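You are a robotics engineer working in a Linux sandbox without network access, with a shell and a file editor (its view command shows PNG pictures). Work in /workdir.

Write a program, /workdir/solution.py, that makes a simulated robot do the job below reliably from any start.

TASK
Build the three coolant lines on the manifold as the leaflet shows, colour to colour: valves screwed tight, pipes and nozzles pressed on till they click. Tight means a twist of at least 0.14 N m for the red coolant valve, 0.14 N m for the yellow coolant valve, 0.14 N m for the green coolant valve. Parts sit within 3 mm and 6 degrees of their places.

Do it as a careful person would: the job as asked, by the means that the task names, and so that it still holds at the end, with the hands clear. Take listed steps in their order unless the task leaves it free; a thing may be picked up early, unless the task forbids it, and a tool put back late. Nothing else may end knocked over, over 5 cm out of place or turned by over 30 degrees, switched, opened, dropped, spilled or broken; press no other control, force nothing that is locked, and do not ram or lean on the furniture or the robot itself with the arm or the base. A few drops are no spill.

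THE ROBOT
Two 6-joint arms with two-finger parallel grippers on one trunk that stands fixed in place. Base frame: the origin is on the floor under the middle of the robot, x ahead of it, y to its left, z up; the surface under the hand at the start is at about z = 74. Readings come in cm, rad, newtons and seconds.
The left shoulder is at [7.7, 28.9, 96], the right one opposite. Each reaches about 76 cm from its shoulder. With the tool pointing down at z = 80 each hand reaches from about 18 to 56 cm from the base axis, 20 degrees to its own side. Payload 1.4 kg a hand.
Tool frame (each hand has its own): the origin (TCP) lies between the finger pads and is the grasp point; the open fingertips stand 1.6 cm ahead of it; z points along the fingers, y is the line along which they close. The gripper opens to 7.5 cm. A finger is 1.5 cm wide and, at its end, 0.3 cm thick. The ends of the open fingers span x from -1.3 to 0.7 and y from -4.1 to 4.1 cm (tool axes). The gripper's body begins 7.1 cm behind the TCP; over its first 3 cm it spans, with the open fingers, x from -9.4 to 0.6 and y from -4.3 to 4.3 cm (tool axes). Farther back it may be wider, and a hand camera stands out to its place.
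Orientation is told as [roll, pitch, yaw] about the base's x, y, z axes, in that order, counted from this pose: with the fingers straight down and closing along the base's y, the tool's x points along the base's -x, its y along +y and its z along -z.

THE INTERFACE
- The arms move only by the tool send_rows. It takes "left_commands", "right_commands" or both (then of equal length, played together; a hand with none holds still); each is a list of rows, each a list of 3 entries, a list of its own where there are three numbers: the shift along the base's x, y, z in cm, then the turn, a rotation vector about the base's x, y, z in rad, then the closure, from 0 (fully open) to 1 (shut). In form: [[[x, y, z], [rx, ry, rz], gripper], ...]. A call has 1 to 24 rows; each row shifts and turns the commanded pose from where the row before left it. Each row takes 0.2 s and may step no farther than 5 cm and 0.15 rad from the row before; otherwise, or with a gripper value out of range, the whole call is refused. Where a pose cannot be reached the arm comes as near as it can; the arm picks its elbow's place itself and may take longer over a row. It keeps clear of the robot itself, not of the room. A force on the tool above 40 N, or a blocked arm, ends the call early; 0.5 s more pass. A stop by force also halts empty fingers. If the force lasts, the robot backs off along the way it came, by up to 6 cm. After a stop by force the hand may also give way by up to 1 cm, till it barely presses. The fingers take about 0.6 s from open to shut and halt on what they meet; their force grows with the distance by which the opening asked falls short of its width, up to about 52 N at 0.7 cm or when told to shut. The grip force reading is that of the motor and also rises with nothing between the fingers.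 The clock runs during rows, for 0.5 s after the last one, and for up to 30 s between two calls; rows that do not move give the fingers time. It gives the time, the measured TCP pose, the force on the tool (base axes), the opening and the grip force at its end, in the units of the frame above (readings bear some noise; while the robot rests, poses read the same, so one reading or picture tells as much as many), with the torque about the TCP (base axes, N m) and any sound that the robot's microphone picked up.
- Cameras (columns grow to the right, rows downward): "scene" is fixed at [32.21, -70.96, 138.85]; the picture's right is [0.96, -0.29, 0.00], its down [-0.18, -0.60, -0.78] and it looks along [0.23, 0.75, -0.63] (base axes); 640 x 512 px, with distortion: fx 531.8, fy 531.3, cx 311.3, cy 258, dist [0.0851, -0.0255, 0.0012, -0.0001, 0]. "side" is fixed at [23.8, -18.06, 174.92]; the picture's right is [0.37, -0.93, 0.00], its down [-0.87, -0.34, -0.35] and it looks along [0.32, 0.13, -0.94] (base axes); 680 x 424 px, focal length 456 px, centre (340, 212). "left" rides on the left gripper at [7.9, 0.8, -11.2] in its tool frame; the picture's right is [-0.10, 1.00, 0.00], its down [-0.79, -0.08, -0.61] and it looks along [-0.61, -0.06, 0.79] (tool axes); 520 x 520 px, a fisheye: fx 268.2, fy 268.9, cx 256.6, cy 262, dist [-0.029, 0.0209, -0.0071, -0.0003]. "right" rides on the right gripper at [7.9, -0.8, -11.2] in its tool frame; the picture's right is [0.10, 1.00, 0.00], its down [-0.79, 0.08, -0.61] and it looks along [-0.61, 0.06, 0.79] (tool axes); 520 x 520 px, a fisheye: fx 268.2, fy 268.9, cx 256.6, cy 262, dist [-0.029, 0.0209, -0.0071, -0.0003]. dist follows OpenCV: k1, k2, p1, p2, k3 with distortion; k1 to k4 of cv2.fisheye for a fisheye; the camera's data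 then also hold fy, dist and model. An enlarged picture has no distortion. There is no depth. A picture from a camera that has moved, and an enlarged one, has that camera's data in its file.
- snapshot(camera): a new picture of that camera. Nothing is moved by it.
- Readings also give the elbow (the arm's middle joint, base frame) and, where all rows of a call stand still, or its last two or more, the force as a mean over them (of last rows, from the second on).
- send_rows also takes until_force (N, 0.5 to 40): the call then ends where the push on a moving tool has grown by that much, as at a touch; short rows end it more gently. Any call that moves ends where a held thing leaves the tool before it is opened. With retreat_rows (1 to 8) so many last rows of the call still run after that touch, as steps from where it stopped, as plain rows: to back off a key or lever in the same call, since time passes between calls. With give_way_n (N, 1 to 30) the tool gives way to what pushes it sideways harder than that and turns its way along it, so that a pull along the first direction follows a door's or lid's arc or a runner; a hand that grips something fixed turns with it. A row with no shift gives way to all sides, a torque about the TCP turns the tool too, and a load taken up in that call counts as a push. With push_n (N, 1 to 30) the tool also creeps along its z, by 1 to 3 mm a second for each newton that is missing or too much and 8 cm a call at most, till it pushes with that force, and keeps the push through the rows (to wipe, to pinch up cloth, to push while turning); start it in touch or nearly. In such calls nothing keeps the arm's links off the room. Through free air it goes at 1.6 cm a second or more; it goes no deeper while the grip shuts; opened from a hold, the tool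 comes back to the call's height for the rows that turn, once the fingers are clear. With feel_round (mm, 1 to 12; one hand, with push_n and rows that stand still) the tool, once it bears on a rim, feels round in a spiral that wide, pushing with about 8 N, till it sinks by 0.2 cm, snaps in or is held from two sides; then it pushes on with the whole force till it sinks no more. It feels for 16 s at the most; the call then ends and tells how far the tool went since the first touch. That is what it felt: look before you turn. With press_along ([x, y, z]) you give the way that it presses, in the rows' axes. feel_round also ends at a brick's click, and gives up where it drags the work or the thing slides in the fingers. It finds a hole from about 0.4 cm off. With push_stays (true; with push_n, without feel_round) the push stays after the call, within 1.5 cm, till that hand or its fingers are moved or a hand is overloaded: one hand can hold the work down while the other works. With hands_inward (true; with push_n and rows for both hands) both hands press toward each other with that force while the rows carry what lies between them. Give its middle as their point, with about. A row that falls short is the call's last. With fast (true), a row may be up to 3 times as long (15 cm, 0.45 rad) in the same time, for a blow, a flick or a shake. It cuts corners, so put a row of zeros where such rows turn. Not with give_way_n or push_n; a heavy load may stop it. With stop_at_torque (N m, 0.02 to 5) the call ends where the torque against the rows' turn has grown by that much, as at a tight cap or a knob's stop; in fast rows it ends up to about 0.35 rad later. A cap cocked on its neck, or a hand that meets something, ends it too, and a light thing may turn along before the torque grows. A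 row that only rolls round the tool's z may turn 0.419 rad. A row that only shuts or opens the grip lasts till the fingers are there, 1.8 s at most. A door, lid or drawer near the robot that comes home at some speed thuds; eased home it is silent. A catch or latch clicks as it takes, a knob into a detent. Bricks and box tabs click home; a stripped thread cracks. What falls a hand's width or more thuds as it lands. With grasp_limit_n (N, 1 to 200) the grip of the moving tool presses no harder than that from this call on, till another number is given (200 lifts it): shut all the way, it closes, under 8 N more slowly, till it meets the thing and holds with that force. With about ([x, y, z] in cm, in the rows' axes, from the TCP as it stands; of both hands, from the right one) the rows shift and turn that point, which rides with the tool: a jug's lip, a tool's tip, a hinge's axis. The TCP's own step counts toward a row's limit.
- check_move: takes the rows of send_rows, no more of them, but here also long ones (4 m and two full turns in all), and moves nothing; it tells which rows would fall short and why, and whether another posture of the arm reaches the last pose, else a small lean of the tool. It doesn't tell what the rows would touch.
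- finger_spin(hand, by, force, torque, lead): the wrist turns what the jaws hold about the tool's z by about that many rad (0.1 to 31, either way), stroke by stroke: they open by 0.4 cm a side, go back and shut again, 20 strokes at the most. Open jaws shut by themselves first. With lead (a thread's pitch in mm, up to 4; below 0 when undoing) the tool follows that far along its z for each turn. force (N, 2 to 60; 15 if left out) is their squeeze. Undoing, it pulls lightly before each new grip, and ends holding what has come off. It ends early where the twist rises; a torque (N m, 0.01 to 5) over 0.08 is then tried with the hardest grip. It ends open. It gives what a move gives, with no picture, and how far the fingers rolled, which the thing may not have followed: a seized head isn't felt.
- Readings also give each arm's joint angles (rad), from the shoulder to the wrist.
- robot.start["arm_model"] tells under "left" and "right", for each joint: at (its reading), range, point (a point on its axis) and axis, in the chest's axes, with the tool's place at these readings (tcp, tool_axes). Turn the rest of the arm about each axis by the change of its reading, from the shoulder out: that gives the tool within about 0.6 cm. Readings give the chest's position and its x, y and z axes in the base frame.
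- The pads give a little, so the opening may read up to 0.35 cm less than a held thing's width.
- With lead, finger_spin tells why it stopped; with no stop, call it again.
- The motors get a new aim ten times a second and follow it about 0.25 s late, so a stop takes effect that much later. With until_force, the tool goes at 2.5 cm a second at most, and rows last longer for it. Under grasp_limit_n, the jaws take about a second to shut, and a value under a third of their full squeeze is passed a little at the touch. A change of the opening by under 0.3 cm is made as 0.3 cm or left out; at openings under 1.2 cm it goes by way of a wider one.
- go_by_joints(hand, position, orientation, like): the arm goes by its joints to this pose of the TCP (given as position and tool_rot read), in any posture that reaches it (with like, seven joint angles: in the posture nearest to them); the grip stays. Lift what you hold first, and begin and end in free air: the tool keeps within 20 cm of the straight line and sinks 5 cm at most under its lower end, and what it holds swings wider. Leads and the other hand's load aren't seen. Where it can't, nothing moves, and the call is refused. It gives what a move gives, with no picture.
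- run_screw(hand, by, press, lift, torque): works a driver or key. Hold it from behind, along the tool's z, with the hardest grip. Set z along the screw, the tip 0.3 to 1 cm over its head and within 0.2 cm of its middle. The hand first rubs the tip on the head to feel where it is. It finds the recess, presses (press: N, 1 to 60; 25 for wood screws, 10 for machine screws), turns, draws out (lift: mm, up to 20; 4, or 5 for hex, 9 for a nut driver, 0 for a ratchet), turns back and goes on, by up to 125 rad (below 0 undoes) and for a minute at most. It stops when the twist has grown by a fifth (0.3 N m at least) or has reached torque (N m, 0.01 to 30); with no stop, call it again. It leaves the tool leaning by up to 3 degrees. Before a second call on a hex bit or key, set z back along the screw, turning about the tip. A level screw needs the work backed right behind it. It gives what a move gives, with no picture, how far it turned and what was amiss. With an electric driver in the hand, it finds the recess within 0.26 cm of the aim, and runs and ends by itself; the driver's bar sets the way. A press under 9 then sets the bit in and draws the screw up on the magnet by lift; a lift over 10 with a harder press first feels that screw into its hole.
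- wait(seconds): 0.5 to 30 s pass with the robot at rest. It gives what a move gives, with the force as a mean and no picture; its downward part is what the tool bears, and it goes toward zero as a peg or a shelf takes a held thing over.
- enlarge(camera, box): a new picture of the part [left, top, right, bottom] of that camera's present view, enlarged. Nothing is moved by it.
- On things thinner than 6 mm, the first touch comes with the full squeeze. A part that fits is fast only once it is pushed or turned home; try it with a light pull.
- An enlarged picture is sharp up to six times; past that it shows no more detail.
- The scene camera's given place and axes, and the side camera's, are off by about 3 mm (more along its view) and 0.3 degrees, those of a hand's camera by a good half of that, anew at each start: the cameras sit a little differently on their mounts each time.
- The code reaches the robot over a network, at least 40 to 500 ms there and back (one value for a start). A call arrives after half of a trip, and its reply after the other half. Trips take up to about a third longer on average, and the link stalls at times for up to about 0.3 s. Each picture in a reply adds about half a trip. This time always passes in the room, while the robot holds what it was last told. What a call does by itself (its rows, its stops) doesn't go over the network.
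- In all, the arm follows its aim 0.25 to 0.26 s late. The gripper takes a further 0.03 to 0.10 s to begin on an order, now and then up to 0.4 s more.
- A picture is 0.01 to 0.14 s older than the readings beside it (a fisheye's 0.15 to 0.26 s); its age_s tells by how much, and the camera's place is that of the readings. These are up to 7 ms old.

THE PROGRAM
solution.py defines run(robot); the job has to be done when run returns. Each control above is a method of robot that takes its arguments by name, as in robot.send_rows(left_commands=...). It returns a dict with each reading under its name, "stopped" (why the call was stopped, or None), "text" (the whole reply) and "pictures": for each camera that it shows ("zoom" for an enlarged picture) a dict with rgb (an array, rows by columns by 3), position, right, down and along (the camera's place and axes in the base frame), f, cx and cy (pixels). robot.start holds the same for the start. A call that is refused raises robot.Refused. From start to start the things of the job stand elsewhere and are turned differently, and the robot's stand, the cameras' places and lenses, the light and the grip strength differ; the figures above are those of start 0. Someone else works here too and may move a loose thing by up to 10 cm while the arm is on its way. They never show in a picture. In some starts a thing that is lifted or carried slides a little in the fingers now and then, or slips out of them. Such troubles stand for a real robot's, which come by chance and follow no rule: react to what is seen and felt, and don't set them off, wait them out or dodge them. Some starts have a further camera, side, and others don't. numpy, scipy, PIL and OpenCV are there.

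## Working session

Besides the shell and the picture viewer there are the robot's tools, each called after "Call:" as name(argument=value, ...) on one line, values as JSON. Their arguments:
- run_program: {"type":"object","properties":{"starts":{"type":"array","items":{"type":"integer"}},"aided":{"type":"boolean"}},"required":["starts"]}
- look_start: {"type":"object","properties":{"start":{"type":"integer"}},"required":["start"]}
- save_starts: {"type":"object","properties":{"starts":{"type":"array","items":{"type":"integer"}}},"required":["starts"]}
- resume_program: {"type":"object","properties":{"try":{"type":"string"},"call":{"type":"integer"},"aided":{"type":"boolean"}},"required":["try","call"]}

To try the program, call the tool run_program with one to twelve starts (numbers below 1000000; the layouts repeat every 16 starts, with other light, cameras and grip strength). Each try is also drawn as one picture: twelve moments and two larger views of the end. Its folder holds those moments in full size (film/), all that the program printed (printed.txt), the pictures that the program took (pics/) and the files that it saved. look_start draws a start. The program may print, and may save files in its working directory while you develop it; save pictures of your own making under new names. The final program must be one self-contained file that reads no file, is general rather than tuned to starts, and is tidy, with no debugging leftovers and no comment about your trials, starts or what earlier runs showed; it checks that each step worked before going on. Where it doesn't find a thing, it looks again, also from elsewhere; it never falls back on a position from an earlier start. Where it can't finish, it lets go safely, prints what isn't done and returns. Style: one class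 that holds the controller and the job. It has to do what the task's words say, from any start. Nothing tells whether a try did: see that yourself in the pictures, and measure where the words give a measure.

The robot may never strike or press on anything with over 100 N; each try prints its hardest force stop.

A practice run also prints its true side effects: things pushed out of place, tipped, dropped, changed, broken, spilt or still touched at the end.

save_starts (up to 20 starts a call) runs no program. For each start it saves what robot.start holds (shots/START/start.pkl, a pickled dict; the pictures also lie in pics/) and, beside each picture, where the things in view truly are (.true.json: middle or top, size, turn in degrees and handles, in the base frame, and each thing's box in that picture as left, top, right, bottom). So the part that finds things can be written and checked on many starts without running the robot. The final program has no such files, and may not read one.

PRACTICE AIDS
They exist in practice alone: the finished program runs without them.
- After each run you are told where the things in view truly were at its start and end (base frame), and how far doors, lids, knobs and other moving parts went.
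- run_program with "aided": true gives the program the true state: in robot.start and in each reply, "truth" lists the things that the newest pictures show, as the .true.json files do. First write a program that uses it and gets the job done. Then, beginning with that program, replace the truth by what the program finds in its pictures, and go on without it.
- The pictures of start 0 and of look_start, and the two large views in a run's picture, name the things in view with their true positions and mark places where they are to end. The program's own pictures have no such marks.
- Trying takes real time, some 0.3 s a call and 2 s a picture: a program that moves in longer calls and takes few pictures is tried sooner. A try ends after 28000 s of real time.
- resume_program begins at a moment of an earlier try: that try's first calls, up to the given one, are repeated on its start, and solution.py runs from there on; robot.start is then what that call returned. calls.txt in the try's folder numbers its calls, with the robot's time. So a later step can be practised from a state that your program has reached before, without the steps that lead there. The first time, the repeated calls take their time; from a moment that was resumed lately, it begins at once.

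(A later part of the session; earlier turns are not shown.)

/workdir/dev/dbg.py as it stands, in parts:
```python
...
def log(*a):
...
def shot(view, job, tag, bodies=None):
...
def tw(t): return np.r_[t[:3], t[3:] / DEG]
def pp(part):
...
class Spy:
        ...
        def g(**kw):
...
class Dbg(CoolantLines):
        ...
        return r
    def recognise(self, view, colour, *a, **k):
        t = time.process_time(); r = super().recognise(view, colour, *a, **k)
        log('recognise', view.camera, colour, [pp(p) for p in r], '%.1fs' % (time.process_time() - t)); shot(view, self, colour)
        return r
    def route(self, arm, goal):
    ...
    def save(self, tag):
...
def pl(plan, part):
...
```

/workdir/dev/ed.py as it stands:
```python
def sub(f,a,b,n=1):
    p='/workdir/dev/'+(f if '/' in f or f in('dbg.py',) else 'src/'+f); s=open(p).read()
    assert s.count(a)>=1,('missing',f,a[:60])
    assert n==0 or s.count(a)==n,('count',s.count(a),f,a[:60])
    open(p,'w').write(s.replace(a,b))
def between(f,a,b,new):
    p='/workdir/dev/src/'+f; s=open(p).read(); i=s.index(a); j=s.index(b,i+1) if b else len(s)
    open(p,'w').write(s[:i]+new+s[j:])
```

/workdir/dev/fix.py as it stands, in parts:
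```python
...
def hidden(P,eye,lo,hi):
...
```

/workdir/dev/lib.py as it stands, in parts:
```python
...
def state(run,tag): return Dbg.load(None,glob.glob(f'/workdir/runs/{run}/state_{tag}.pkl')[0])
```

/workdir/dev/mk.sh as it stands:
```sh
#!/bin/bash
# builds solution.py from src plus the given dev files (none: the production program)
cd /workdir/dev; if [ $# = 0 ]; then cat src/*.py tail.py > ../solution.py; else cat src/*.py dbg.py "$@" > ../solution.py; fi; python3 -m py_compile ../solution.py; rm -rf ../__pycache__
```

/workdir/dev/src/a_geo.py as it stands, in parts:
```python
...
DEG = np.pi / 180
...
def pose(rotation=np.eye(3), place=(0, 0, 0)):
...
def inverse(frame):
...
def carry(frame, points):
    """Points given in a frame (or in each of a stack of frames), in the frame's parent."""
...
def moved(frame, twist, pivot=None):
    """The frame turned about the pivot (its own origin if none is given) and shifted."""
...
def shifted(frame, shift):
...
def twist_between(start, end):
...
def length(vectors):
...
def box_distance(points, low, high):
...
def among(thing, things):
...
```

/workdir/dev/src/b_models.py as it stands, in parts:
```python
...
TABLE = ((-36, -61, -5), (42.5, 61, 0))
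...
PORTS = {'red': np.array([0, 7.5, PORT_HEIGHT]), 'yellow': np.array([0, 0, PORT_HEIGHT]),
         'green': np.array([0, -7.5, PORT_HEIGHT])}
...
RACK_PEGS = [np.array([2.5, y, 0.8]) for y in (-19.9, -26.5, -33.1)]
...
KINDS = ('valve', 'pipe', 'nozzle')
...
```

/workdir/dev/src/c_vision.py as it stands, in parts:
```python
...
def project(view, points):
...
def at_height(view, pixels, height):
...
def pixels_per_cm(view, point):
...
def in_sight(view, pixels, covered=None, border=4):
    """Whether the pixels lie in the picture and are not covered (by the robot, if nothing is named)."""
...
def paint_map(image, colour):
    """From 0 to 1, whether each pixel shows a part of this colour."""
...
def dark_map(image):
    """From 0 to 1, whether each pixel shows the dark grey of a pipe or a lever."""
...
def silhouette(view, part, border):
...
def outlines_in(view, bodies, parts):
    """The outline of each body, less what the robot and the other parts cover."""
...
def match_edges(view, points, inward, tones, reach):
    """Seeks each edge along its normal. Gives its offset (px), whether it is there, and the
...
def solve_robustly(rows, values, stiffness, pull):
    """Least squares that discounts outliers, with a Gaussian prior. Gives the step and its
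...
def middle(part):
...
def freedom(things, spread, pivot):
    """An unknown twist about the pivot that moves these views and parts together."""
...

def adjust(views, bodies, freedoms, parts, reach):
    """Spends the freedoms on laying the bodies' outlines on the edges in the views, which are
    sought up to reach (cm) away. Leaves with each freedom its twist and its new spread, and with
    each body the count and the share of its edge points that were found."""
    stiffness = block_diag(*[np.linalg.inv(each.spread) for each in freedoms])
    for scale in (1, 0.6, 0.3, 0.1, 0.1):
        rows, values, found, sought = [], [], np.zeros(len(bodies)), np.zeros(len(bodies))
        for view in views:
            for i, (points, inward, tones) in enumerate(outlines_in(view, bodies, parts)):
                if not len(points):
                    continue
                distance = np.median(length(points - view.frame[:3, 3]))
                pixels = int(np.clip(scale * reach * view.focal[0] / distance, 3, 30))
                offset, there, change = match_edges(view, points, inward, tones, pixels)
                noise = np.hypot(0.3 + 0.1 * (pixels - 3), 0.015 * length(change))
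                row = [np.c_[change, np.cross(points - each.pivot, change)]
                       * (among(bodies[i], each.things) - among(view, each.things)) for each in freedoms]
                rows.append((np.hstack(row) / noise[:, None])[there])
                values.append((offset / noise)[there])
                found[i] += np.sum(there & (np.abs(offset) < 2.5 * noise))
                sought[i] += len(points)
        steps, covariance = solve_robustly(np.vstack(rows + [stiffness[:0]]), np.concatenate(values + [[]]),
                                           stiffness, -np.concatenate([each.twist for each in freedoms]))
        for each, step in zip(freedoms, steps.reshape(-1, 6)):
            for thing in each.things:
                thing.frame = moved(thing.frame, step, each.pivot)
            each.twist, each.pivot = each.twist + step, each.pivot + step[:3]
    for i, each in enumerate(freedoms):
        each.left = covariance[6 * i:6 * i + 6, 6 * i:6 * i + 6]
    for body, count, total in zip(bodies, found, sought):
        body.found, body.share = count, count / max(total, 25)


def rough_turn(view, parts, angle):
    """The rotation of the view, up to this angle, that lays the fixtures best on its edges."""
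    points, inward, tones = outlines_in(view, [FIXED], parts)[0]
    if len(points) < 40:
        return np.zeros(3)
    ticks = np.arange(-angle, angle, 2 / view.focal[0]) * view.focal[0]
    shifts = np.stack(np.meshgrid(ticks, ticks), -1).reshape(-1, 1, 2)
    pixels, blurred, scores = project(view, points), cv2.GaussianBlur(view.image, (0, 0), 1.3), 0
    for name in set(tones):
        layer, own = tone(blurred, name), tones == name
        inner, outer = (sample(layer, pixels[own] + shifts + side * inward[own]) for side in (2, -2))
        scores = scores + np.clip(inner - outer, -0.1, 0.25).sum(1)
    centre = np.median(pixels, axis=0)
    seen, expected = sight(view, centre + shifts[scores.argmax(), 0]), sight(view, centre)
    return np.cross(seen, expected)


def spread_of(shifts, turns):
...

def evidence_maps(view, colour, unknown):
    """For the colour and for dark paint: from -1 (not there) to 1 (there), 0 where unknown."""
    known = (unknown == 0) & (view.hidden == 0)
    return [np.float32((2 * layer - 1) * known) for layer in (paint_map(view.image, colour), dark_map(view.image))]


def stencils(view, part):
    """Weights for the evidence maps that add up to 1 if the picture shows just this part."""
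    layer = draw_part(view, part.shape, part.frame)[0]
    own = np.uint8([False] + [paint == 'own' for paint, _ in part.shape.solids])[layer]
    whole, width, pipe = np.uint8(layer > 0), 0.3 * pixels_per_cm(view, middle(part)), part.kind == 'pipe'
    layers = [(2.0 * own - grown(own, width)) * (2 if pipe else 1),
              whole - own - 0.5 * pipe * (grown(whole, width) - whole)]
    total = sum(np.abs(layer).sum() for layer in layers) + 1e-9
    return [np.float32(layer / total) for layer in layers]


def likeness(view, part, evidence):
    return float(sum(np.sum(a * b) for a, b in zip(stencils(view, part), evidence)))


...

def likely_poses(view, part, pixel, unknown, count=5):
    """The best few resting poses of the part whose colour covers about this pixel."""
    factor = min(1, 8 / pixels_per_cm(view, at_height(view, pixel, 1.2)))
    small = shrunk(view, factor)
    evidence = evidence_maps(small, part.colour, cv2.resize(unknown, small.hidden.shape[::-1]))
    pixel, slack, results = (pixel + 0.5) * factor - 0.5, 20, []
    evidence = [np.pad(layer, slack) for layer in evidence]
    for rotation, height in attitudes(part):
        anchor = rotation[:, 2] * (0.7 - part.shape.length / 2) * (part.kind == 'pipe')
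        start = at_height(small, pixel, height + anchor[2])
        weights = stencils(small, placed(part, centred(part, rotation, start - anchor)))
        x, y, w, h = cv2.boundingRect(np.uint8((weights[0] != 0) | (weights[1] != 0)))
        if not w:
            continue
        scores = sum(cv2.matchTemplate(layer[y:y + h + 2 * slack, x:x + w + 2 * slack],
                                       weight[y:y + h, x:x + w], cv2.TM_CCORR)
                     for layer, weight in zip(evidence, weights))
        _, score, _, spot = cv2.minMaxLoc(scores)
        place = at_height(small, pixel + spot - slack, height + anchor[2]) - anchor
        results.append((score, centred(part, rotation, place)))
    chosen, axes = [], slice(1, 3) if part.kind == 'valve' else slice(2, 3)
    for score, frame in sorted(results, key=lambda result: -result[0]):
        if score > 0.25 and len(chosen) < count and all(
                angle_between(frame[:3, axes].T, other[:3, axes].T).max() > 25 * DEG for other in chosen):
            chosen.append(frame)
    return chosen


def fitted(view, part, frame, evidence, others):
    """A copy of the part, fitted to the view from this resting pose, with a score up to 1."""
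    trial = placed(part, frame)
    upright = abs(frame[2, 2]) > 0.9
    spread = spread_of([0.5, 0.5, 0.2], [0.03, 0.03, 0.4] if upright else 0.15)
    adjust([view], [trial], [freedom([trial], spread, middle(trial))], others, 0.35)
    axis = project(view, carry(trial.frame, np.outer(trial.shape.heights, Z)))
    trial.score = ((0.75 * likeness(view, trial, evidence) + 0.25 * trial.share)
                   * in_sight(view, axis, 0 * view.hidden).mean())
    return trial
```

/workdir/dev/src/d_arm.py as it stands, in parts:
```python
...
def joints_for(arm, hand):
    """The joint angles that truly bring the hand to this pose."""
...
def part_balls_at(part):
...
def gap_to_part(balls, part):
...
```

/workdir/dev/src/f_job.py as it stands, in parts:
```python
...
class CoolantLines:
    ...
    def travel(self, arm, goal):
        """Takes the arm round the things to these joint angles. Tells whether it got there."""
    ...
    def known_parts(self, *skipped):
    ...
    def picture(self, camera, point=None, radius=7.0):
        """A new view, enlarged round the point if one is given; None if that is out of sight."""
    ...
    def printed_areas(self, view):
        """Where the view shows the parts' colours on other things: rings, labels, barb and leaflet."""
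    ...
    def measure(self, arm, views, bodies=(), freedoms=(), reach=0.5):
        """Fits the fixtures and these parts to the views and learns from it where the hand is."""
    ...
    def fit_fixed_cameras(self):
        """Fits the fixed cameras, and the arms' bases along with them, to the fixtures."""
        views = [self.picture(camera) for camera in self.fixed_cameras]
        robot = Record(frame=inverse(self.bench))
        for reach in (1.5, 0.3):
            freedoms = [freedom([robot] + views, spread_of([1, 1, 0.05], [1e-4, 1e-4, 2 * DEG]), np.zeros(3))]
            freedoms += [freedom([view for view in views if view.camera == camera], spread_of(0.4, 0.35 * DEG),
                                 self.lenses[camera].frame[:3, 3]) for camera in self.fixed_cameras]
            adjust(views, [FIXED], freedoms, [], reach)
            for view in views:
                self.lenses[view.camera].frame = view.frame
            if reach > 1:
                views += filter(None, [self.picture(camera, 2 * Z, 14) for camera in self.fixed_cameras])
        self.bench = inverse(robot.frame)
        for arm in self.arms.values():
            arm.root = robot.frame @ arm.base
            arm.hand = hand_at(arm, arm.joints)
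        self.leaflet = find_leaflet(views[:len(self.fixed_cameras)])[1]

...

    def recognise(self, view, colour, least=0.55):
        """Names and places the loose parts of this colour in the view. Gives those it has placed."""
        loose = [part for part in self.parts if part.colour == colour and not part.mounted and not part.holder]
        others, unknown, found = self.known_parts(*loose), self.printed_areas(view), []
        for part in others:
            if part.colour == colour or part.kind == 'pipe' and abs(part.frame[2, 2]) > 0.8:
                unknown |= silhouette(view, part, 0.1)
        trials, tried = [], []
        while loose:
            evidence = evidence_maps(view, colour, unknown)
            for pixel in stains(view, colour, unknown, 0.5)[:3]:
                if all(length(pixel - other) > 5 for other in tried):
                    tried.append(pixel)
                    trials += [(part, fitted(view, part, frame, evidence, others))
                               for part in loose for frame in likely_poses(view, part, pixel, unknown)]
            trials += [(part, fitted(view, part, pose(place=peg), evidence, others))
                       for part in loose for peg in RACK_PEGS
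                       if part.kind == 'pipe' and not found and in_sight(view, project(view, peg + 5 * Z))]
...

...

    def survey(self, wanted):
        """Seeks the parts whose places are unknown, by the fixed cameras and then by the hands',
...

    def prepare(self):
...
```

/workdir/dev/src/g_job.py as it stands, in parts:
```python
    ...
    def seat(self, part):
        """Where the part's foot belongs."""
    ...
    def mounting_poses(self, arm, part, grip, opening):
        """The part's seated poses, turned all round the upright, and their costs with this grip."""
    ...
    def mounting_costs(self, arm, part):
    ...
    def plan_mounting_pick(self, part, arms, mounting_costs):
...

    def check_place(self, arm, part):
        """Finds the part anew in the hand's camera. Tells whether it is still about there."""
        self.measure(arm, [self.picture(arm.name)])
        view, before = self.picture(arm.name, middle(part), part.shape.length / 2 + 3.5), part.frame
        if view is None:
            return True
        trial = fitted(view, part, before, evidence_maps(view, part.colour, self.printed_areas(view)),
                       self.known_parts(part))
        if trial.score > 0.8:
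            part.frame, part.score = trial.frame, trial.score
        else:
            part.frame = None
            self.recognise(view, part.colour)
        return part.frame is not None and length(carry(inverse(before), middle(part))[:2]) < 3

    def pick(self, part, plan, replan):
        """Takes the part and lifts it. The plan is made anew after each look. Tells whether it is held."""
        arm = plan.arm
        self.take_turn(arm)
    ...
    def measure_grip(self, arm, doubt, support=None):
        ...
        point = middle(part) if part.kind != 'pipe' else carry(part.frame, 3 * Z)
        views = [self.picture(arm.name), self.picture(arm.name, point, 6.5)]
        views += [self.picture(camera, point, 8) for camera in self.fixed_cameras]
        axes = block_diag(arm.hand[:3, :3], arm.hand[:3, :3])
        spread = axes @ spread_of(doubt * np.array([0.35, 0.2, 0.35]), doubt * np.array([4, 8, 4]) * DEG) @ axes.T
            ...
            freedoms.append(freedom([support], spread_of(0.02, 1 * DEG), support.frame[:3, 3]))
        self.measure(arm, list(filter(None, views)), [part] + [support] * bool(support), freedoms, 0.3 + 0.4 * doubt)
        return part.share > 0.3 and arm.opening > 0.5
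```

```bash
cd /workdir/dev; sed -i "2s/.*/os.makedirs('\/tmp\/w',exist_ok=True); open('\/tmp\/w\/all.py','w').write(''.join(open(f).read() for f in sorted(glob.glob('\/workdir\/dev\/src\/*.py')))); exec(compile(open('\/tmp\/w\/all.py').read(),'\/tmp\/w\/all.py','exec'))/" lib.py; python3 t9.py 008
cat > t10.py <<'E'
from lib import *
for d in sorted(glob.glob(f'/workdir/runs/{sys.argv[1]}_start*')):
    s=int(d.split('start')[1]); job=state(d.split('/')[-1],'survey'); print('start',s)
    for kind in KINDS:
        for p in [p for p in job.parts if p.kind==kind]:
            t=time.time(); mc={n:job.mounting_costs(a,p) for n,a in job.arms.items()}; t1=time.time()
            plan=job.plan_mounting_pick(p,job.arms.values(),mc)
            print('  ',pp(p)[:-8],'|',[(len(m),round(float(min(m.values(),default=9)),1)) for m in mc.values()],pl(plan,p) and pl(plan,p).split(' q ')[0], '%.1f %.1f'%(t1-t,time.time()-t1))
            p.frame=pose(place=job.seat(p)); p.mounted=True
E
python3 t10.py 008 | head -42
```

```text
0 0.4/+0.1/0.91 0.5/+0.1/0.84 0.3/+0.8/0.93 0.1/-0.0/0.84 0.1/+0.0/0.71 0.1/-0.0/0.76 0.1/+0.2/0.91 0.1/+0.2/0.78 0.0/-0.1/0.92 [3, 3] [ 17.75 -12.  ]
1 0.4/+0.0/0.71 0.5/-0.0/0.76 0.4/+0.1/0.85 0.2/-0.2/0.86 0.4/-0.1/0.66 0.5/-0.3/0.84 1.0/+0.6/0.89 0.2/+0.5/0.79 0.4/-0.3/0.90 [3, 3] [20.75 -2.25]
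2 0.7/-0.1/0.75 0.3/-0.0/0.73 0.4/-0.0/0.90 0.2/-0.2/0.77 3.7/-4.6/0.69 0.6/-0.1/0.89 0.4/+0.4/0.86 1.8/+0.5/0.70 0.1/+0.0/0.79 [3, 3] [18.75  7.25]
3 0.4/+0.7/0.78 0.2/+0.8/0.78 0.3/+0.7/0.91 0.4/+0.1/0.59 0.1/+0.2/0.70 0.4/-0.1/0.85 0.2/+0.3/0.85 0.1/+0.4/0.73 0.1/+0.1/0.88 [3, 3] [18.  -0.5]
4 0.3/-0.0/0.92 0.4/+0.1/0.75 0.4/-0.0/0.92 0.2/-0.2/0.85 0.1/+0.0/0.57 0.1/-0.1/0.79 0.1/+0.4/0.93 0.1/-0.1/0.70 0.1/-0.0/0.92 [3, 3] [19.25 -8.75]
5 0.5/-0.0/0.73 0.5/+0.0/0.59 0.6/+0.4/0.87 0.4/-0.2/0.79 3.5/-4.5/0.62 0.5/-0.0/0.86 0.5/+0.5/0.89 0.2/+0.3/0.66 0.4/-0.2/0.92 [3, 3] [19.5  -8.25]
6 0.1/+0.5/0.87 0.3/+0.1/0.69 0.4/+0.8/0.94 0.2/-0.2/0.86 0.0/+0.1/0.77 0.1/+0.1/0.87 0.1/+0.4/0.87 0.2/-0.2/0.69 0.0/-0.1/0.95 [3, 3] [17.5 -4.5]
7 0.2/-0.2/0.66 0.5/+0.3/0.75 0.3/+0.3/0.88 0.2/-0.4/0.84 0.0/+0.1/0.74 0.1/+0.1/0.82 0.1/-0.0/0.93 0.0/-0.0/0.79 0.1/+0.1/0.89 [3, 3] [16.75 -1.5 ]
start 0
   red valve [22.1  32.98  1.33] head 37 slope 1 | [(8, 0.2), (8, 0.2)] None 0.3 0.0
   yellow valve [ 5.3  44.59  1.3 ] head -79 slope 1 | [(8, 0.2), (8, 0.2)] left cost 1.7 open 5.0 w 3.2 foot [ 2.87 -0.44  1.86] slant 68 lean 21 0.3 0.1
   green valve [-0.47 14.41  2.04] head -172 slope 1 | [(8, 0.2), (8, 0.2)] None 0.3 0.0
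   red pipe [-10.85 -21.38   1.16] head 110 slope -1 | [(15, 0.0), (15, 0.0)] right cost 1.0 open 4.1 w 2.3 foot [ 4.56 -0.    2.36] slant 70 lean 21 0.4 0.1
   yellow pipe [  2.56 -19.94   7.12] head 139 slope 90 | [(15, 0.0), (15, 0.1)] right cost 0.6 open 4.1 w 2.3 foot [4.28 0.   2.48] slant 62 lean 62 0.5 0.3
   green pipe [  2.58 -26.58   6.08] head 46 slope 90 | [(15, 0.0), (15, 0.1)] right cost 0.6 open 4.1 w 2.3 foot [4.28 0.   2.48] slant 62 lean 62 0.5 0.3
   red nozzle [ 7.12 12.34  1.09] head 101 slope -14 | [(4, 0.2), (4, 0.2)] None 0.2 0.0
   yellow nozzle [-12.97  10.05   1.28] head 133 slope 18 | [(4, 0.2), (5, 0.1)] right cost 1.2 open 4.2 w 2.4 foot [0.79 0.   1.09] slant 80 lean 8 0.1 0.0
   green nozzle [-14.1   16.74   1.26] head 127 slope 4 | [(4, 0.1), (5, 0.2)] right cost 1.0 open 4.2 w 2.4 foot [0.79 0.   0.84] slant 80 lean 6 0.1 0.0
start 1
   red valve [18.27 27.24  1.21] head 132 slope -1 | [(8, 0.2), (8, 0.3)] None 0.3 0.0
   yellow valve [10.85 -6.1   1.18] head 90 slope 1 | [(8, 0.2), (8, 0.2)] None 0.3 0.0
   green valve [-13.64  16.68   1.28] head -101 slope -1 | [(8, 0.2), (8, 0.2)] left cost 1.2 open 5.0 w 3.2 foot [ 2.68 -0.44  2.25] slant 60 lean 31 0.3 0.0
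   red pipe [-18.56 -14.03   1.05] head 73 slope -0 | [(15, 0.0), (15, 0.0)] right cost 1.1 open 4.1 w 2.3 foot [4.56 0.   2.61] slant 70 lean 20 0.3 0.1
   yellow pipe [  2.78 -19.55   6.98] head -132 slope 88 | [(15, 0.0), (15, 0.1)] right cost 0.6 open 4.1 w 2.3 foot [4.28 0.   2.48] slant 62 lean 63 0.3 0.3
   green pipe [  2.82 -26.16   5.83] head -139 slope 89 | [(15, 0.0), (15, 0.1)] right cost 0.6 open 4.1 w 2.3 foot [ 4.28 -0.    2.48] slant 62 lean 63 0.3 0.2
   red nozzle [-2.23 32.86  1.54] head 78 slope -14 | [(4, 0.2), (4, 0.2)] left cost 3.5 open 4.2 w 2.4 foot [0.79 0.   1.09] slant 80 lean 33 0.1 0.0
   yellow nozzle [ 5.85 38.13  1.61] head -41 slope -8 | [(4, 0.2), (5, 0.1)] None 0.1 0.0
   green nozzle [8.58 7.73 1.15] head 100 slope 6 | [(4, 0.1), (5, 0.2)] None 0.1 0.0
start 2
   red valve [-3.54 19.98  1.13] head 51 slope 0 | [(8, 0.2), (8, 0.2)] None 0.2 0.0
   yellow valve [ 2.97 13.58  1.56] head 79 slope -16 | [(8, 0.2), (8, 0.2)] None 0.2 0.0
   green valve [-9.89  4.96  1.19] head -82 slope 0 | [(8, 0.2), (8, 0.2)] right cost 1.7 open 5.0 w 3.2 foot [ 2.68 -0.44  2.25] slant 60 lean 30 0.3 0.1
   red pipe [  8.56 -14.71   1.02] head -162 slope 0 | [(15, 0.0), (15, 0.0)] None 0.3 0.0
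   yellow pipe [  4.36 -23.06   2.53] head 120 slope 18 | [(15, 0.0), (15, 0.1)] right cost 2.4 open 4.1 w 2.3 foot [6.44 0.   2.79] slant 70 lean 2 0.4 0.1
   green pipe [  2.81 -27.03   6.04] head -49 slope 89 | [(15, 0.0), (15, 0.1)] right cost 0.6 open 4.1 w 2.3 foot [4.28 0.   2.48] slant 62 lean 61 0.4 0.2
   red nozzle [ 7.5  -7.55  1.29] head -58 slope -14 | [(4, 0.2), (5, 0.2)] right cost 2.3 open 4.2 w 2.4 foot [ 0.8  -0.    0.73] slant 88 lean 20 0.1 0.0
   yellow nozzle [-11.78  28.45   1.64] head -64 slope -42 | [(4, 0.1), (5, 0.1)] left cost 2.3 open 4.2 w 2.4 foot [0.8  0.   0.12] slant 96 lean 38 0.1 0.1
   green nozzle [11.19 29.98  1.43] head -1 slope 6 | [(4, 0.1), (5, 0.2)] None 0.1 0.0
start 3
   red valve [ 0.97 14.67  1.91] head 176 slope -3 | [(8, 0.6), (5, 0.2)] None 0.2 0.0
   yellow valve [ 7.66 27.    1.97] head -88 slope -12 | [(8, 1.0), (4, 0.6)] None 0.2 0.0
   green valve [28.44 28.04  1.94] head -130 slope 5 | [(8, 1.2), (0, 9.0)] None 0.1 0.0
   red pipe [-10.2  -32.95   1.28] head -63 slope -2 | [(15, 0.5), (14, 0.0)] right cost 1.4 open 4.1 w 2.3 foot [4.56 0.   2.36] slant 70 lean 22 0.3 0.1
   yellow pipe [  2.56 -19.8    7.28] head 50 slope 89 | [(13, 0.9), (11, 0.0)] right cost 1.3 open 4.1 w 2.3 foot [4.28 0.   2.48] slant 62 lean 62 0.3 0.1
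   green pipe [  2.65 -26.82   5.96] head 122 slope 89 | [(12, 1.1), (6, 1.3)] right cost 1.5 open 4.1 w 2.3 foot [4.28 0.   2.48] slant 62 lean 62 0.2 0.1
   red nozzle [-17.9   38.61   1.25] head -140 slope -14 | [(4, 0.5), (5, 0.2)] None 0.1 0.0
   yellow nozzle [-14.05  26.6    1.48] head -170 slope -11 | [(4, 0.9), (4, 0.2)] right cost 1.6 open 4.2 w 2.4 foot [ 0.76 -0.    0.45] slant 72 lean 29 0.1 0.0
   green nozzle [10.26 -7.77  1.48] head 136 slope 6 | [(3, 1.4), (3, 1.2)] right cost 4.5 open 4.2 w 2.4 foot [0.76 0.   1.2 ] slant 72 lean 17 0.1 0.0
start 4
   red valve [21.58 25.49  1.16] head -73 slope 3 | [(8, 0.2), (8, 0.2)] None 0.2 0.0Exception ignored on flushing sys.stdout:
BrokenPipeError: [Errno 32] Broken pipe
```

```bash
cd /workdir/dev; python3 - <<'E'
from ed import *
between('c_vision.py',"def adjust(","def rough_turn",'''def adjust(views, bodies, freedoms, parts, reach):
    """Spends the freedoms on laying the bodies' outlines on the edges in the views, which are
    sought up to reach (cm) away; blur may widen or narrow each outline a little. Leaves with each
    freedom its twist and the spread that is left, and with each body the count and the share of
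    its edge points that were found."""
    blurs, size = np.eye(len(views) * len(bodies)), 6 * len(freedoms)
    stiffness = block_diag(*[np.linalg.inv(each.spread) for each in freedoms], blurs)
    for scale in (1, 0.6, 0.3, 0.1, 0.1):
        rows, values, found, sought = [stiffness[:0]], [[]], np.zeros(len(bodies)), np.zeros(len(bodies))
        for v, view in enumerate(views):
            for b, (points, inward, tones) in enumerate(outlines_in(view, bodies, parts)):
                if not len(points):
                    continue
                distance = np.median(length(points - view.frame[:3, 3]))
                pixels = int(np.clip(scale * reach * view.focal[0] / distance, 3, 30))
                offset, there, change = match_edges(view, points, inward, tones, pixels)
                noise = np.hypot(0.3 + 0.1 * (pixels - 3), 0.015 * length(change))
                row = [np.c_[change, np.cross(points - each.pivot, change)]
                       * (among(bodies[b], each.things) - among(view, each.things)) for each in freedoms]
                row.append(np.tile(blurs[v * len(bodies) + b], (len(points), 1)))
                rows.append((np.hstack(row) / noise[:, None])[there])
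                values.append((offset / noise)[there])
                found[b] += np.sum(there & (np.abs(offset) < 2.5 * noise))
                sought[b] += len(points)
        pull = -np.concatenate([each.twist for each in freedoms] + [0 * blurs[0]])
        steps, covariance = solve_robustly(np.vstack(rows), np.concatenate(values), stiffness, pull)
        for each, step in zip(freedoms, steps[:size].reshape(-1, 6)):
            for thing in each.things:
                thing.frame = moved(thing.frame, step, each.pivot)
            each.twist, each.pivot = each.twist + step, each.pivot + step[:3]
    for i, each in enumerate(freedoms):
        each.left = covariance[6 * i:6 * i + 6, 6 * i:6 * i + 6]
    for body, count, total in zip(bodies, found, sought):
        body.found, body.share = count, count / max(total, 25)


''')
between('c_vision.py',"def fitted(",None,'''def fitted(views, part, frame, others):
    """A copy of the part, fitted to the views from this resting pose, with a score up to 1."""
    trial, views = placed(part, frame), [placed(view, view.frame) for view in views]
    spread = spread_of([0.5, 0.5, 0.25], [0.03, 0.03, 0.4] if abs(frame[2, 2]) > 0.9 else 0.15)
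    slack = [freedom([view], spread_of(0.15, 1e-4), middle(trial)) for view in views[1:]]
    adjust(views, [trial], [freedom([trial], spread, middle(trial))] + slack, others, 0.45)
    axis = carry(trial.frame, np.outer(trial.shape.heights, Z))
    scores = [likeness(view, trial) * in_sight(view, project(view, axis), 0 * view.hidden).mean() for view in views]
    trial.score = 0.5 * max(scores) + 0.3 * np.mean(scores) + 0.2 * trial.share
    return trial
''')
between('c_vision.py',"def evidence_maps","def stencils",'''def weigh(view, colour, unknown):
    """Marks where the view can't tell of this colour, and leaves with it the evidence for the
    colour and for dark paint: from -1 (not there) to 1 (there)."""
    view.unknown = unknown | view.hidden
    view.evidence = [np.float32((2 * layer - 1) * (view.unknown == 0))
                     for layer in (paint_map(view.image, colour), dark_map(view.image))]


''')
between('c_vision.py',"def likeness","def likely_poses",'''def likeness(view, part):
    return float(sum(np.sum(a * b) for a, b in zip(stencils(view, part), view.evidence)))


def placed(thing, frame):
    """A copy of the part or view at another pose."""
    return Record(**{**vars(thing), 'frame': frame})


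def stains(view, least):
    """The middle pixels of the weighed colour's patches of at least this many cm2, largest first."""
    _, _, stats, centres = cv2.connectedComponentsWithStats(np.uint8(view.evidence[0] > 0))
    found = []
    for area, centre in zip(stats[1:, 4], centres[1:]):
        point = at_height(view, centre, 1.5) if area > 5 else None
        if point is not None and box_distance(point * [1, 1, 0] - 2.5 * Z, *TABLE) < -0.5:
            found.append((area / pixels_per_cm(view, point) ** 2, centre))
    return [centre for area, centre in sorted(found, key=lambda stain: -stain[0]) if least < area < 35]


''')
sub('c_vision.py',"def likely_poses(view, part, pixel, unknown, count=5):","def likely_poses(view, part, pixel, count=4):")
sub('c_vision.py',"""    evidence = evidence_maps(small, part.colour, cv2.resize(unknown, small.hidden.shape[::-1]))
""","")
sub('c_vision.py',"evidence = [np.pad(layer, slack) for layer in evidence]","""evidence = [np.pad(cv2.resize(layer, None, fx=factor, fy=factor, interpolation=cv2.INTER_AREA), slack)
                for layer in view.evidence]""")
between('f_job.py',"    def recognise(","    def survey(",'''    def weigh_for(self, view, colour, others, border=0.1):
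        """Weighs the view for this colour, leaving out prints and what the other parts account for."""
        unknown = self.printed_areas(view)
        for part in others:
            if part.colour == colour or part.frame[2, 2] > 0.8:
                unknown |= silhouette(view, part, border)
        weigh(view, colour, unknown)

    def recognise(self, views, colour, point):
        """Names and places the loose parts of this colour that the views show near the point."""
        loose = [part for part in self.parts if part.colour == colour and not part.mounted and not part.holder
                 and (part.frame is None or length(middle(part) - point) < 7)]
        others, trials, tried = self.known_parts(*loose), [], []
        while loose:
            for view in views:
                self.weigh_for(view, colour, others)
            for view in views:
                for pixel in stains(view, 0.5):
                    spot = at_height(view, pixel, 1.5)
                    if length(spot - point) < 6 and all(seen is not view or length(spot - other) > 0.3 for seen, other in tried):
                        tried.append((view, spot))
                        trials += [(part, fitted(views, part, frame, others))
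                                   for part in loose for frame in likely_poses(view, part, pixel)]
            for part, peg in product(loose, RACK_PEGS):
                if part.kind == 'pipe' and length((peg - point)[:2]) < 6:
                    trials.append((part, fitted(views, part, pose(place=peg), others)))
                    trials[-1][1].score += 0.1
            part, best = max(trials, key=lambda trial: trial[1].score, default=(None, None))
            if not trials or best.score < 0.55:
                break
            part.frame, part.score = best.frame, best.score
            others, loose = others + [best], [other for other in loose if other is not part]
            trials = [trial for trial in trials
                      if trial[0] is not part and gap_to_part(part_balls_at(trial[1]), best) > -0.5]

    def close_views(self, cameras, point, radius):
        return list(filter(None, [self.picture(camera, point, radius) for camera in cameras]))

    def search(self, camera):
        """Enlarges each patch of colour in the camera's view that no known part accounts for."""
        view = self.picture(camera)
        if camera in self.arms:
            self.measure(self.arms[camera], [view])
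        cameras = [camera] + [other for other in self.fixed_cameras if other != camera]
        if any(part.frame is None and part.kind == 'pipe' for part in self.parts):
            self.search_pegs(cameras)
        for colour in PORTS:
            visited = []
            while len(visited) < 6 and any(part.colour == colour and part.frame is None for part in self.parts):
                self.weigh_for(view, colour, self.known_parts(), 0.5)
                points = [at_height(view, pixel, 1.5) for pixel in stains(view, 0.4)]
                points = [point for point in points if all(length(point - other) > 3 for other in visited)]
                if not points:
                    break
                visited.append(points[0])
                self.recognise(self.close_views(cameras, points[0], 10), colour, points[0])

    def search_pegs(self, cameras):
        """Places the pipes that stand on their rack."""
        views = self.close_views(cameras, RACK_PEGS[1] + 5 * Z, 13)
        for least in (0.7, 0.5) if views else ():
            for part in self.parts:
                if part.kind == 'pipe' and part.frame is None:
                    others = self.known_parts()
                    for view in views:
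                        self.weigh_for(view, part.colour, others)
                    best = max((fitted(views, part, pose(place=peg), others) for peg in RACK_PEGS),
                               key=lambda trial: trial.score)
                    if best.score > least and all(length((best.frame - other.frame)[:2, 3]) > 2 for other in others):
                        part.frame, part.score = best.frame, best.score

''')
between('g_job.py',"    def check_place(","    def pick(",'''    def check_place(self, arm, part):
        """Finds the part anew from close by. Tells whether it is still about there."""
        self.measure(arm, [self.picture(arm.name)])
        point, others = middle(part), self.known_parts(part)
        views = self.close_views([arm.name] + self.fixed_cameras, point, part.shape.length / 2 + 3.5)
        if not views:
            return True
        for view in views:
            self.weigh_for(view, part.colour, others)
        trial = fitted(views, part, part.frame, others)
        if trial.score > 0.75:
            part.frame, part.score = trial.frame, trial.score
        else:
            part.frame = None
            self.recognise(views, part.colour, point)
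        return part.frame is not None and length(middle(part) - point) < 3

''')
sub('g_job.py',"""        views = [self.picture(arm.name), self.picture(arm.name, point, 6.5)]
        views += [self.picture(camera, point, 8) for camera in self.fixed_cameras]
""","""        views = [self.picture(arm.name)] + self.close_views([arm.name] + self.fixed_cameras, point, 7)
""")
sub('g_job.py',"list(filter(None, views))","views")
sub('f_job.py',"views += filter(None, [self.picture(camera, 2 * Z, 14) for camera in self.fixed_cameras])","views += self.close_views(self.fixed_cameras, 2 * Z, 14)")
sub('dbg.py',"""    def recognise(self, view, colour, *a, **k):
        t = time.process_time(); r = super().recognise(view, colour, *a, **k)
        log('recognise', view.camera, colour, [pp(p) for p in r], '%.1fs' % (time.process_time() - t)); shot(view, self, colour)
        return r""","""    def recognise(self, views, colour, *a, **k):
        t = time.process_time(); old = [p.frame for p in self.parts]; r = super().recognise(views, colour, *a, **k)
        log('recognise', [v.camera for v in views], colour, a[0], [pp(p) for p, o in zip(self.parts, old) if p.frame is not o], '%.1fs' % (time.process_time() - t))
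        for view in views: shot(view, self, colour)
        return r
    def search_pegs(self, *a):
        super().search_pegs(*a); log('pegs', [pp(p) for p in self.parts if p.kind == 'pipe'])
    def check_place(self, arm, part):
        r = super().check_place(arm, part); log('check_place', r, pp(part)); return r
    def settle(self, arm, goal, *a, **k):
        n = self.robot.n; r = super().settle(arm, goal, *a, **k); log('settle', r, self.robot.n - n, tw(twist_between(arm.hand, goal))); return r
    def measure_grip(self, arm, *a, **k):
        r = super().measure_grip(arm, *a, **k); g = arm.grip
        log('grip', r, 'open', arm.opening, 'foot', g[:3, 3], 'slant %.1f skew %.1f' % (np.arctan2(-g[0, 2], -g[2, 2]) / DEG, np.arcsin(g[1, 2]) / DEG), 'foot at', arm.held.frame[:3, 3], 'tilt', arm.held.frame[:2, 2] / DEG); return r""")
E
cat > x2.py <<'E'
@guarded
def run(robot):
    job = Dbg(robot); job.prepare(); job.survey(job.parts)
    for p in job.parts: log(pp(p))
    job.save('survey')
    part = job.part('green', 'valve'); mc = {n: job.mounting_costs(a, part) for n, a in job.arms.items()}
    plan = job.plan_mounting_pick(part, job.arms.values(), mc); log(pl(plan, part))
    def replan(arm):
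        p = job.plan_mounting_pick(part, [arm], mc); log(pl(p, part)); return p
    log('picked', job.pick(part, plan, replan)); arm = plan.arm
    job.save('picked')
    seats, costs = job.mounting_poses(arm, part, inverse(arm.grip), arm.opening); log(costs)
    seat = seats[np.argmin(costs)]; job.goal = seat
    log(job.travel(arm, joints_for(arm, shifted(seat, 3.5 * Z) @ inverse(arm.grip))))
    for h in (3.0, 1.7, 1.7):
        job.settle(arm, shifted(seat, h * Z) @ inverse(arm.grip))
        job.measure_grip(arm, 0.4)
    job.save('hover')
E
./mk.sh x2.py
```

```text
(no output)
```

Call:
run_program(starts=[2])

```text
start 2: the program ran to its end; ended at 134 s after 94 calls; force stops 0; side effects: coolant valve green is still touched; picture: runs/009_start2/film.png
truly, at the start (base frame, cm): red coolant valve middle [46.0, 13.0, 75.2], turned 141.0 degrees; short jointed pipe middle [58.6, -22.0, 75.2], turned -162.0 degrees; red needle nozzle middle [57.5, -15.4, 74.9], turned -58.0 degrees; yellow coolant valve middle [52.7, 6.3, 75.6], turned 133.0 degrees; long jointed pipe middle [52.5, -27.4, 81.1], turned -90.0 degrees; yellow wide nozzle middle [39.7, 20.0, 75.1], turned -32.0 degrees; green coolant valve middle [40.3, -2.2, 75.2], turned 10.0 degrees; medium jointed pipe middle [52.5, -34.0, 80.1], turned -90.0 degrees; green shower nozzle middle [61.2, 22.4, 75.4], turned 179.0 degrees
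truly, at the end (base frame, cm): red coolant valve middle [46.0, 13.0, 75.2], turned 141.0 degrees; short jointed pipe middle [58.6, -22.0, 75.2], turned -162.0 degrees; red needle nozzle middle [57.5, -15.4, 74.9], turned -58.0 degrees; yellow coolant valve middle [52.7, 6.3, 75.6], turned 133.0 degrees; long jointed pipe middle [52.5, -27.4, 81.1], turned -90.0 degrees; yellow wide nozzle middle [39.7, 20.0, 75.1], turned -32.0 degrees; green coolant valve middle [49.7, -14.7, 81.4], turned -163.0 degrees; medium jointed pipe middle [52.5, -34.0, 80.1], turned -90.0 degrees; green shower nozzle middle [61.2, 22.4, 75.4], turned 179.0 degrees; leaflet middle [76.6, 0.9, 87.3], turned -87.0 degrees
```

```bash
cd /workdir/runs/009_start2; cat log.txt | cut -c1-260; ls v* | tail -24 | tr '\n' ' '; python3 ../../dev/mo.py 4 480 $(ls v* | tail -24 | sed -n '1,8p;21,24p')
```

```text
   7.8 pegs ['red pipe ?', 'yellow pipe [  2.52 -19.93   7.24] head -53 slope 90 sc 0.76', 'green pipe [  2.55 -26.57   6.22] head -49 slope 90 sc 0.77']
   7.8 recognise ['side', 'scene'] red [-3.75 20.33  1.5 ] ['red valve [-3.73 20.24  1.29] head 51 slope 0 sc 0.81'] 5.1s
   7.8 recognise ['side', 'scene'] red [ 12.15 -12.85   1.5 ] ['red pipe [  8.44 -14.24   1.35] head -161 slope -1 sc 0.74'] 3.8s
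   7.8 recognise ['side', 'scene'] yellow [ 3.89 12.43  1.5 ] ['yellow valve [ 3.1  13.69  1.78] head 79 slope -18 sc 0.67'] 3.8s
   7.8 recognise ['side', 'scene'] yellow [-11.22  28.14   1.5 ] ['yellow nozzle [-10.29  27.5    1.18] head -32 slope -12 sc 0.81'] 1.9s
   7.8 recognise ['side', 'scene'] green [11.2  30.18  1.5 ] ['green nozzle [11.23 29.97  1.45] head 0 slope 6 sc 0.90'] 3.5s
   7.8 recognise ['side', 'scene'] green [-10.18   5.7    1.5 ] ['green valve [-10.03   5.2    1.29] head -81 slope 0 sc 0.90'] 2.5s
   7.8 recognise ['scene', 'side'] red [ 6.9  -6.76  1.5 ] ['red nozzle [ 7.61 -7.72  1.22] head -51 slope -6 sc 0.66'] 1.1s
  48.9 measure right ['right'] True fix 194.0 0.7 hand [-0.88 -0.24  0.62 -2.68  0.93 -0.14] []
  54.9 measure right ['right'] True fix 261.0 0.93 hand [-0.18 -0.08  0.17  0.72 -0.91  0.03] []
  57.9 measure right ['right'] True fix 238.0 0.83 hand [ 0.24  0.06 -0.18 -0.   -1.05 -0.14] []
  66.7 measure left ['left'] True fix 173.0 0.84 hand [-1.4  -0.56  0.78 -1.04 -3.32  1.67] []
  70.4 measure left ['left'] True fix 153.0 0.71 hand [-0.4   0.36  0.3  -0.2  -0.61  0.43] []
  77.0 measure left ['left'] True fix 203.0 0.77 hand [-0.29 -0.17 -0.06  0.14 -1.31  0.07] []
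  80.7 red valve [-3.73 20.24  1.29] head 51 slope 0 sc 0.81
  80.7 yellow valve [ 3.1  13.69  1.78] head 79 slope -18 sc 0.67
  80.7 green valve [-10.03   5.2    1.29] head -81 slope 0 sc 0.90
  80.7 red pipe [  8.44 -14.24   1.35] head -161 slope -1 sc 0.74
  80.7 yellow pipe [  2.52 -19.93   7.24] head -53 slope 90 sc 0.76
  80.7 green pipe [  2.55 -26.57   6.22] head -49 slope 90 sc 0.77
  80.7 red nozzle [ 7.61 -7.72  1.22] head -51 slope -6 sc 0.66
  80.7 yellow nozzle [-10.29  27.5    1.18] head -32 slope -12 sc 0.81
  80.7 green nozzle [11.23 29.97  1.45] head 0 slope 6 sc 0.90
  80.7 SAVED survey at call 42
  80.7 right cost 1.5 open 5.0 w 3.2 foot [ 2.68 -0.44  2.25] slant 60 lean 30 q [ 22.  47. 104.  20. -31. 105.]
  86.7 measure right ['right'] True fix 116.0 0.87 hand [ 0.04 -0.2  -0.17 -0.07  0.48 -0.01] []
  86.7 check_place True green valve [-9.97  5.19  1.39] head -80 slope 0 sc 0.91
  86.7 right cost 1.4 open 5.0 w 3.2 foot [ 2.68 -0.44  2.  ] slant 60 lean 30 q [ 23.  47. 104.  20. -31. 105.]
  94.6 settle True 4 [ 0.05  0.03 -0.    0.29 -0.19 -0.24]
  94.6 measure right ['right'] True fix 148.0 0.86 hand [-0.04  0.01 -0.05 -0.03  0.08  0.12] []
  94.6 check_place True green valve [-9.96  5.2   1.37] head -80 slope 0 sc 0.91
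  94.6 right cost 1.4 open 5.0 w 3.2 foot [ 2.68 -0.44  2.  ] slant 60 lean 30 q [ 23.  47. 104.  20. -31. 105.]
  99.3 settle True 1 [ 0.05  0.06 -0.02 -0.   -0.09  0.38]
 105.3 measure right ['right', 'right', 'side', 'scene'] True fix 380.0 0.87 hand [ 0.05 -0.04  0.02 -0.06  0.26 -0.01] [('green', 'valve', np.float64(421.0), np.float64(0.81))]
 105.3 grip True open 3.17 foot [ 2.59 -0.51  2.2 ] slant 59.6 skew 0.0 foot at [-10.53   7.94   4.8 ] tilt [  9.86 -56.44]
 105.3 picked True
 105.3 SAVED picked at call 67
 105.3 [0.34 0.24 0.17 0.27 0.38 0.51 0.66 2.59  inf  inf  inf  inf  inf  inf  inf  inf  inf  inf  inf  inf  inf  inf  inf  inf  inf  inf  inf  inf  inf 3.07 1.52 1.25 0.99 0.77 0.6  0.46]
 112.5 True
 116.7 settle True 4 [-0.05 -0.01 -0.01  0.16  0.12 -0.05]
 116.7 measure right ['right', 'right', 'side', 'scene'] True fix 391.0 0.86 hand [-0.06 -0.04  0.17  0.4  -0.93 -0.16] [('green', 'valve', np.float64(339.0), np.float64(0.73))]
 116.7 grip True open 3.17 foot [ 2.53 -0.49  2.3 ] slant 59.9 skew -0.3 foot at [ 0.15 -7.44  6.39] tilt [-0.52 -0.43]
 124.4 settle True 5 [ 0.2  -0.1   0.07  0.02 -0.17 -0.23]
 124.4 measure right ['right', 'right', 'side', 'scene'] True fix 277.0 0.68 hand [ 0.17 -0.    0.12 -0.12 -0.01  0.13] [('green', 'valve', np.float64(320.0), np.float64(0.67))]
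 124.4 grip True open 3.17 foot [ 2.52 -0.49  2.31] slant 60.0 skew -0.2 foot at [-0.1  -7.41  4.9 ] tilt [0.11 0.23]
 132.1 settle False 5 [ 0.14  0.16  0.18 -0.07 -0.39 -0.04]
 132.1 measure right ['right', 'right', 'side', 'scene'] True fix 284.0 0.82 hand [-0.05  0.1  -0.04 -0.04  0.17  0.07] [('green', 'valve', np.float64(306.0), np.float64(0.66))]
 132.1 grip True open 3.17 foot [ 2.52 -0.5   2.31] slant 60.1 skew -0.1 foot at [-0.19 -7.63  4.7 ] tilt [0.54 0.06]
 132.1 SAVED hover at call 94
v015_right_m.jpg v016_right_m.jpg v017_right_m.jpg v018_left_m.jpg v019_left_m.jpg v020_left_m.jpg v021_right_m.jpg v022_right_m.jpg v023_right_m.jpg v024_right_m.jpg v025_side_m.jpg v026_scene_m.jpg v027_right_m.jpg v028_right_m.jpg v029_side_m.jpg v030_scene_m.jpg v031_right_m.jpg v032_right_m.jpg v033_side_m.jpg v034_scene_m.jpg v035_right_m.jpg v036_right_m.jpg v037_side_m.jpg v038_scene_m.jpg 
```

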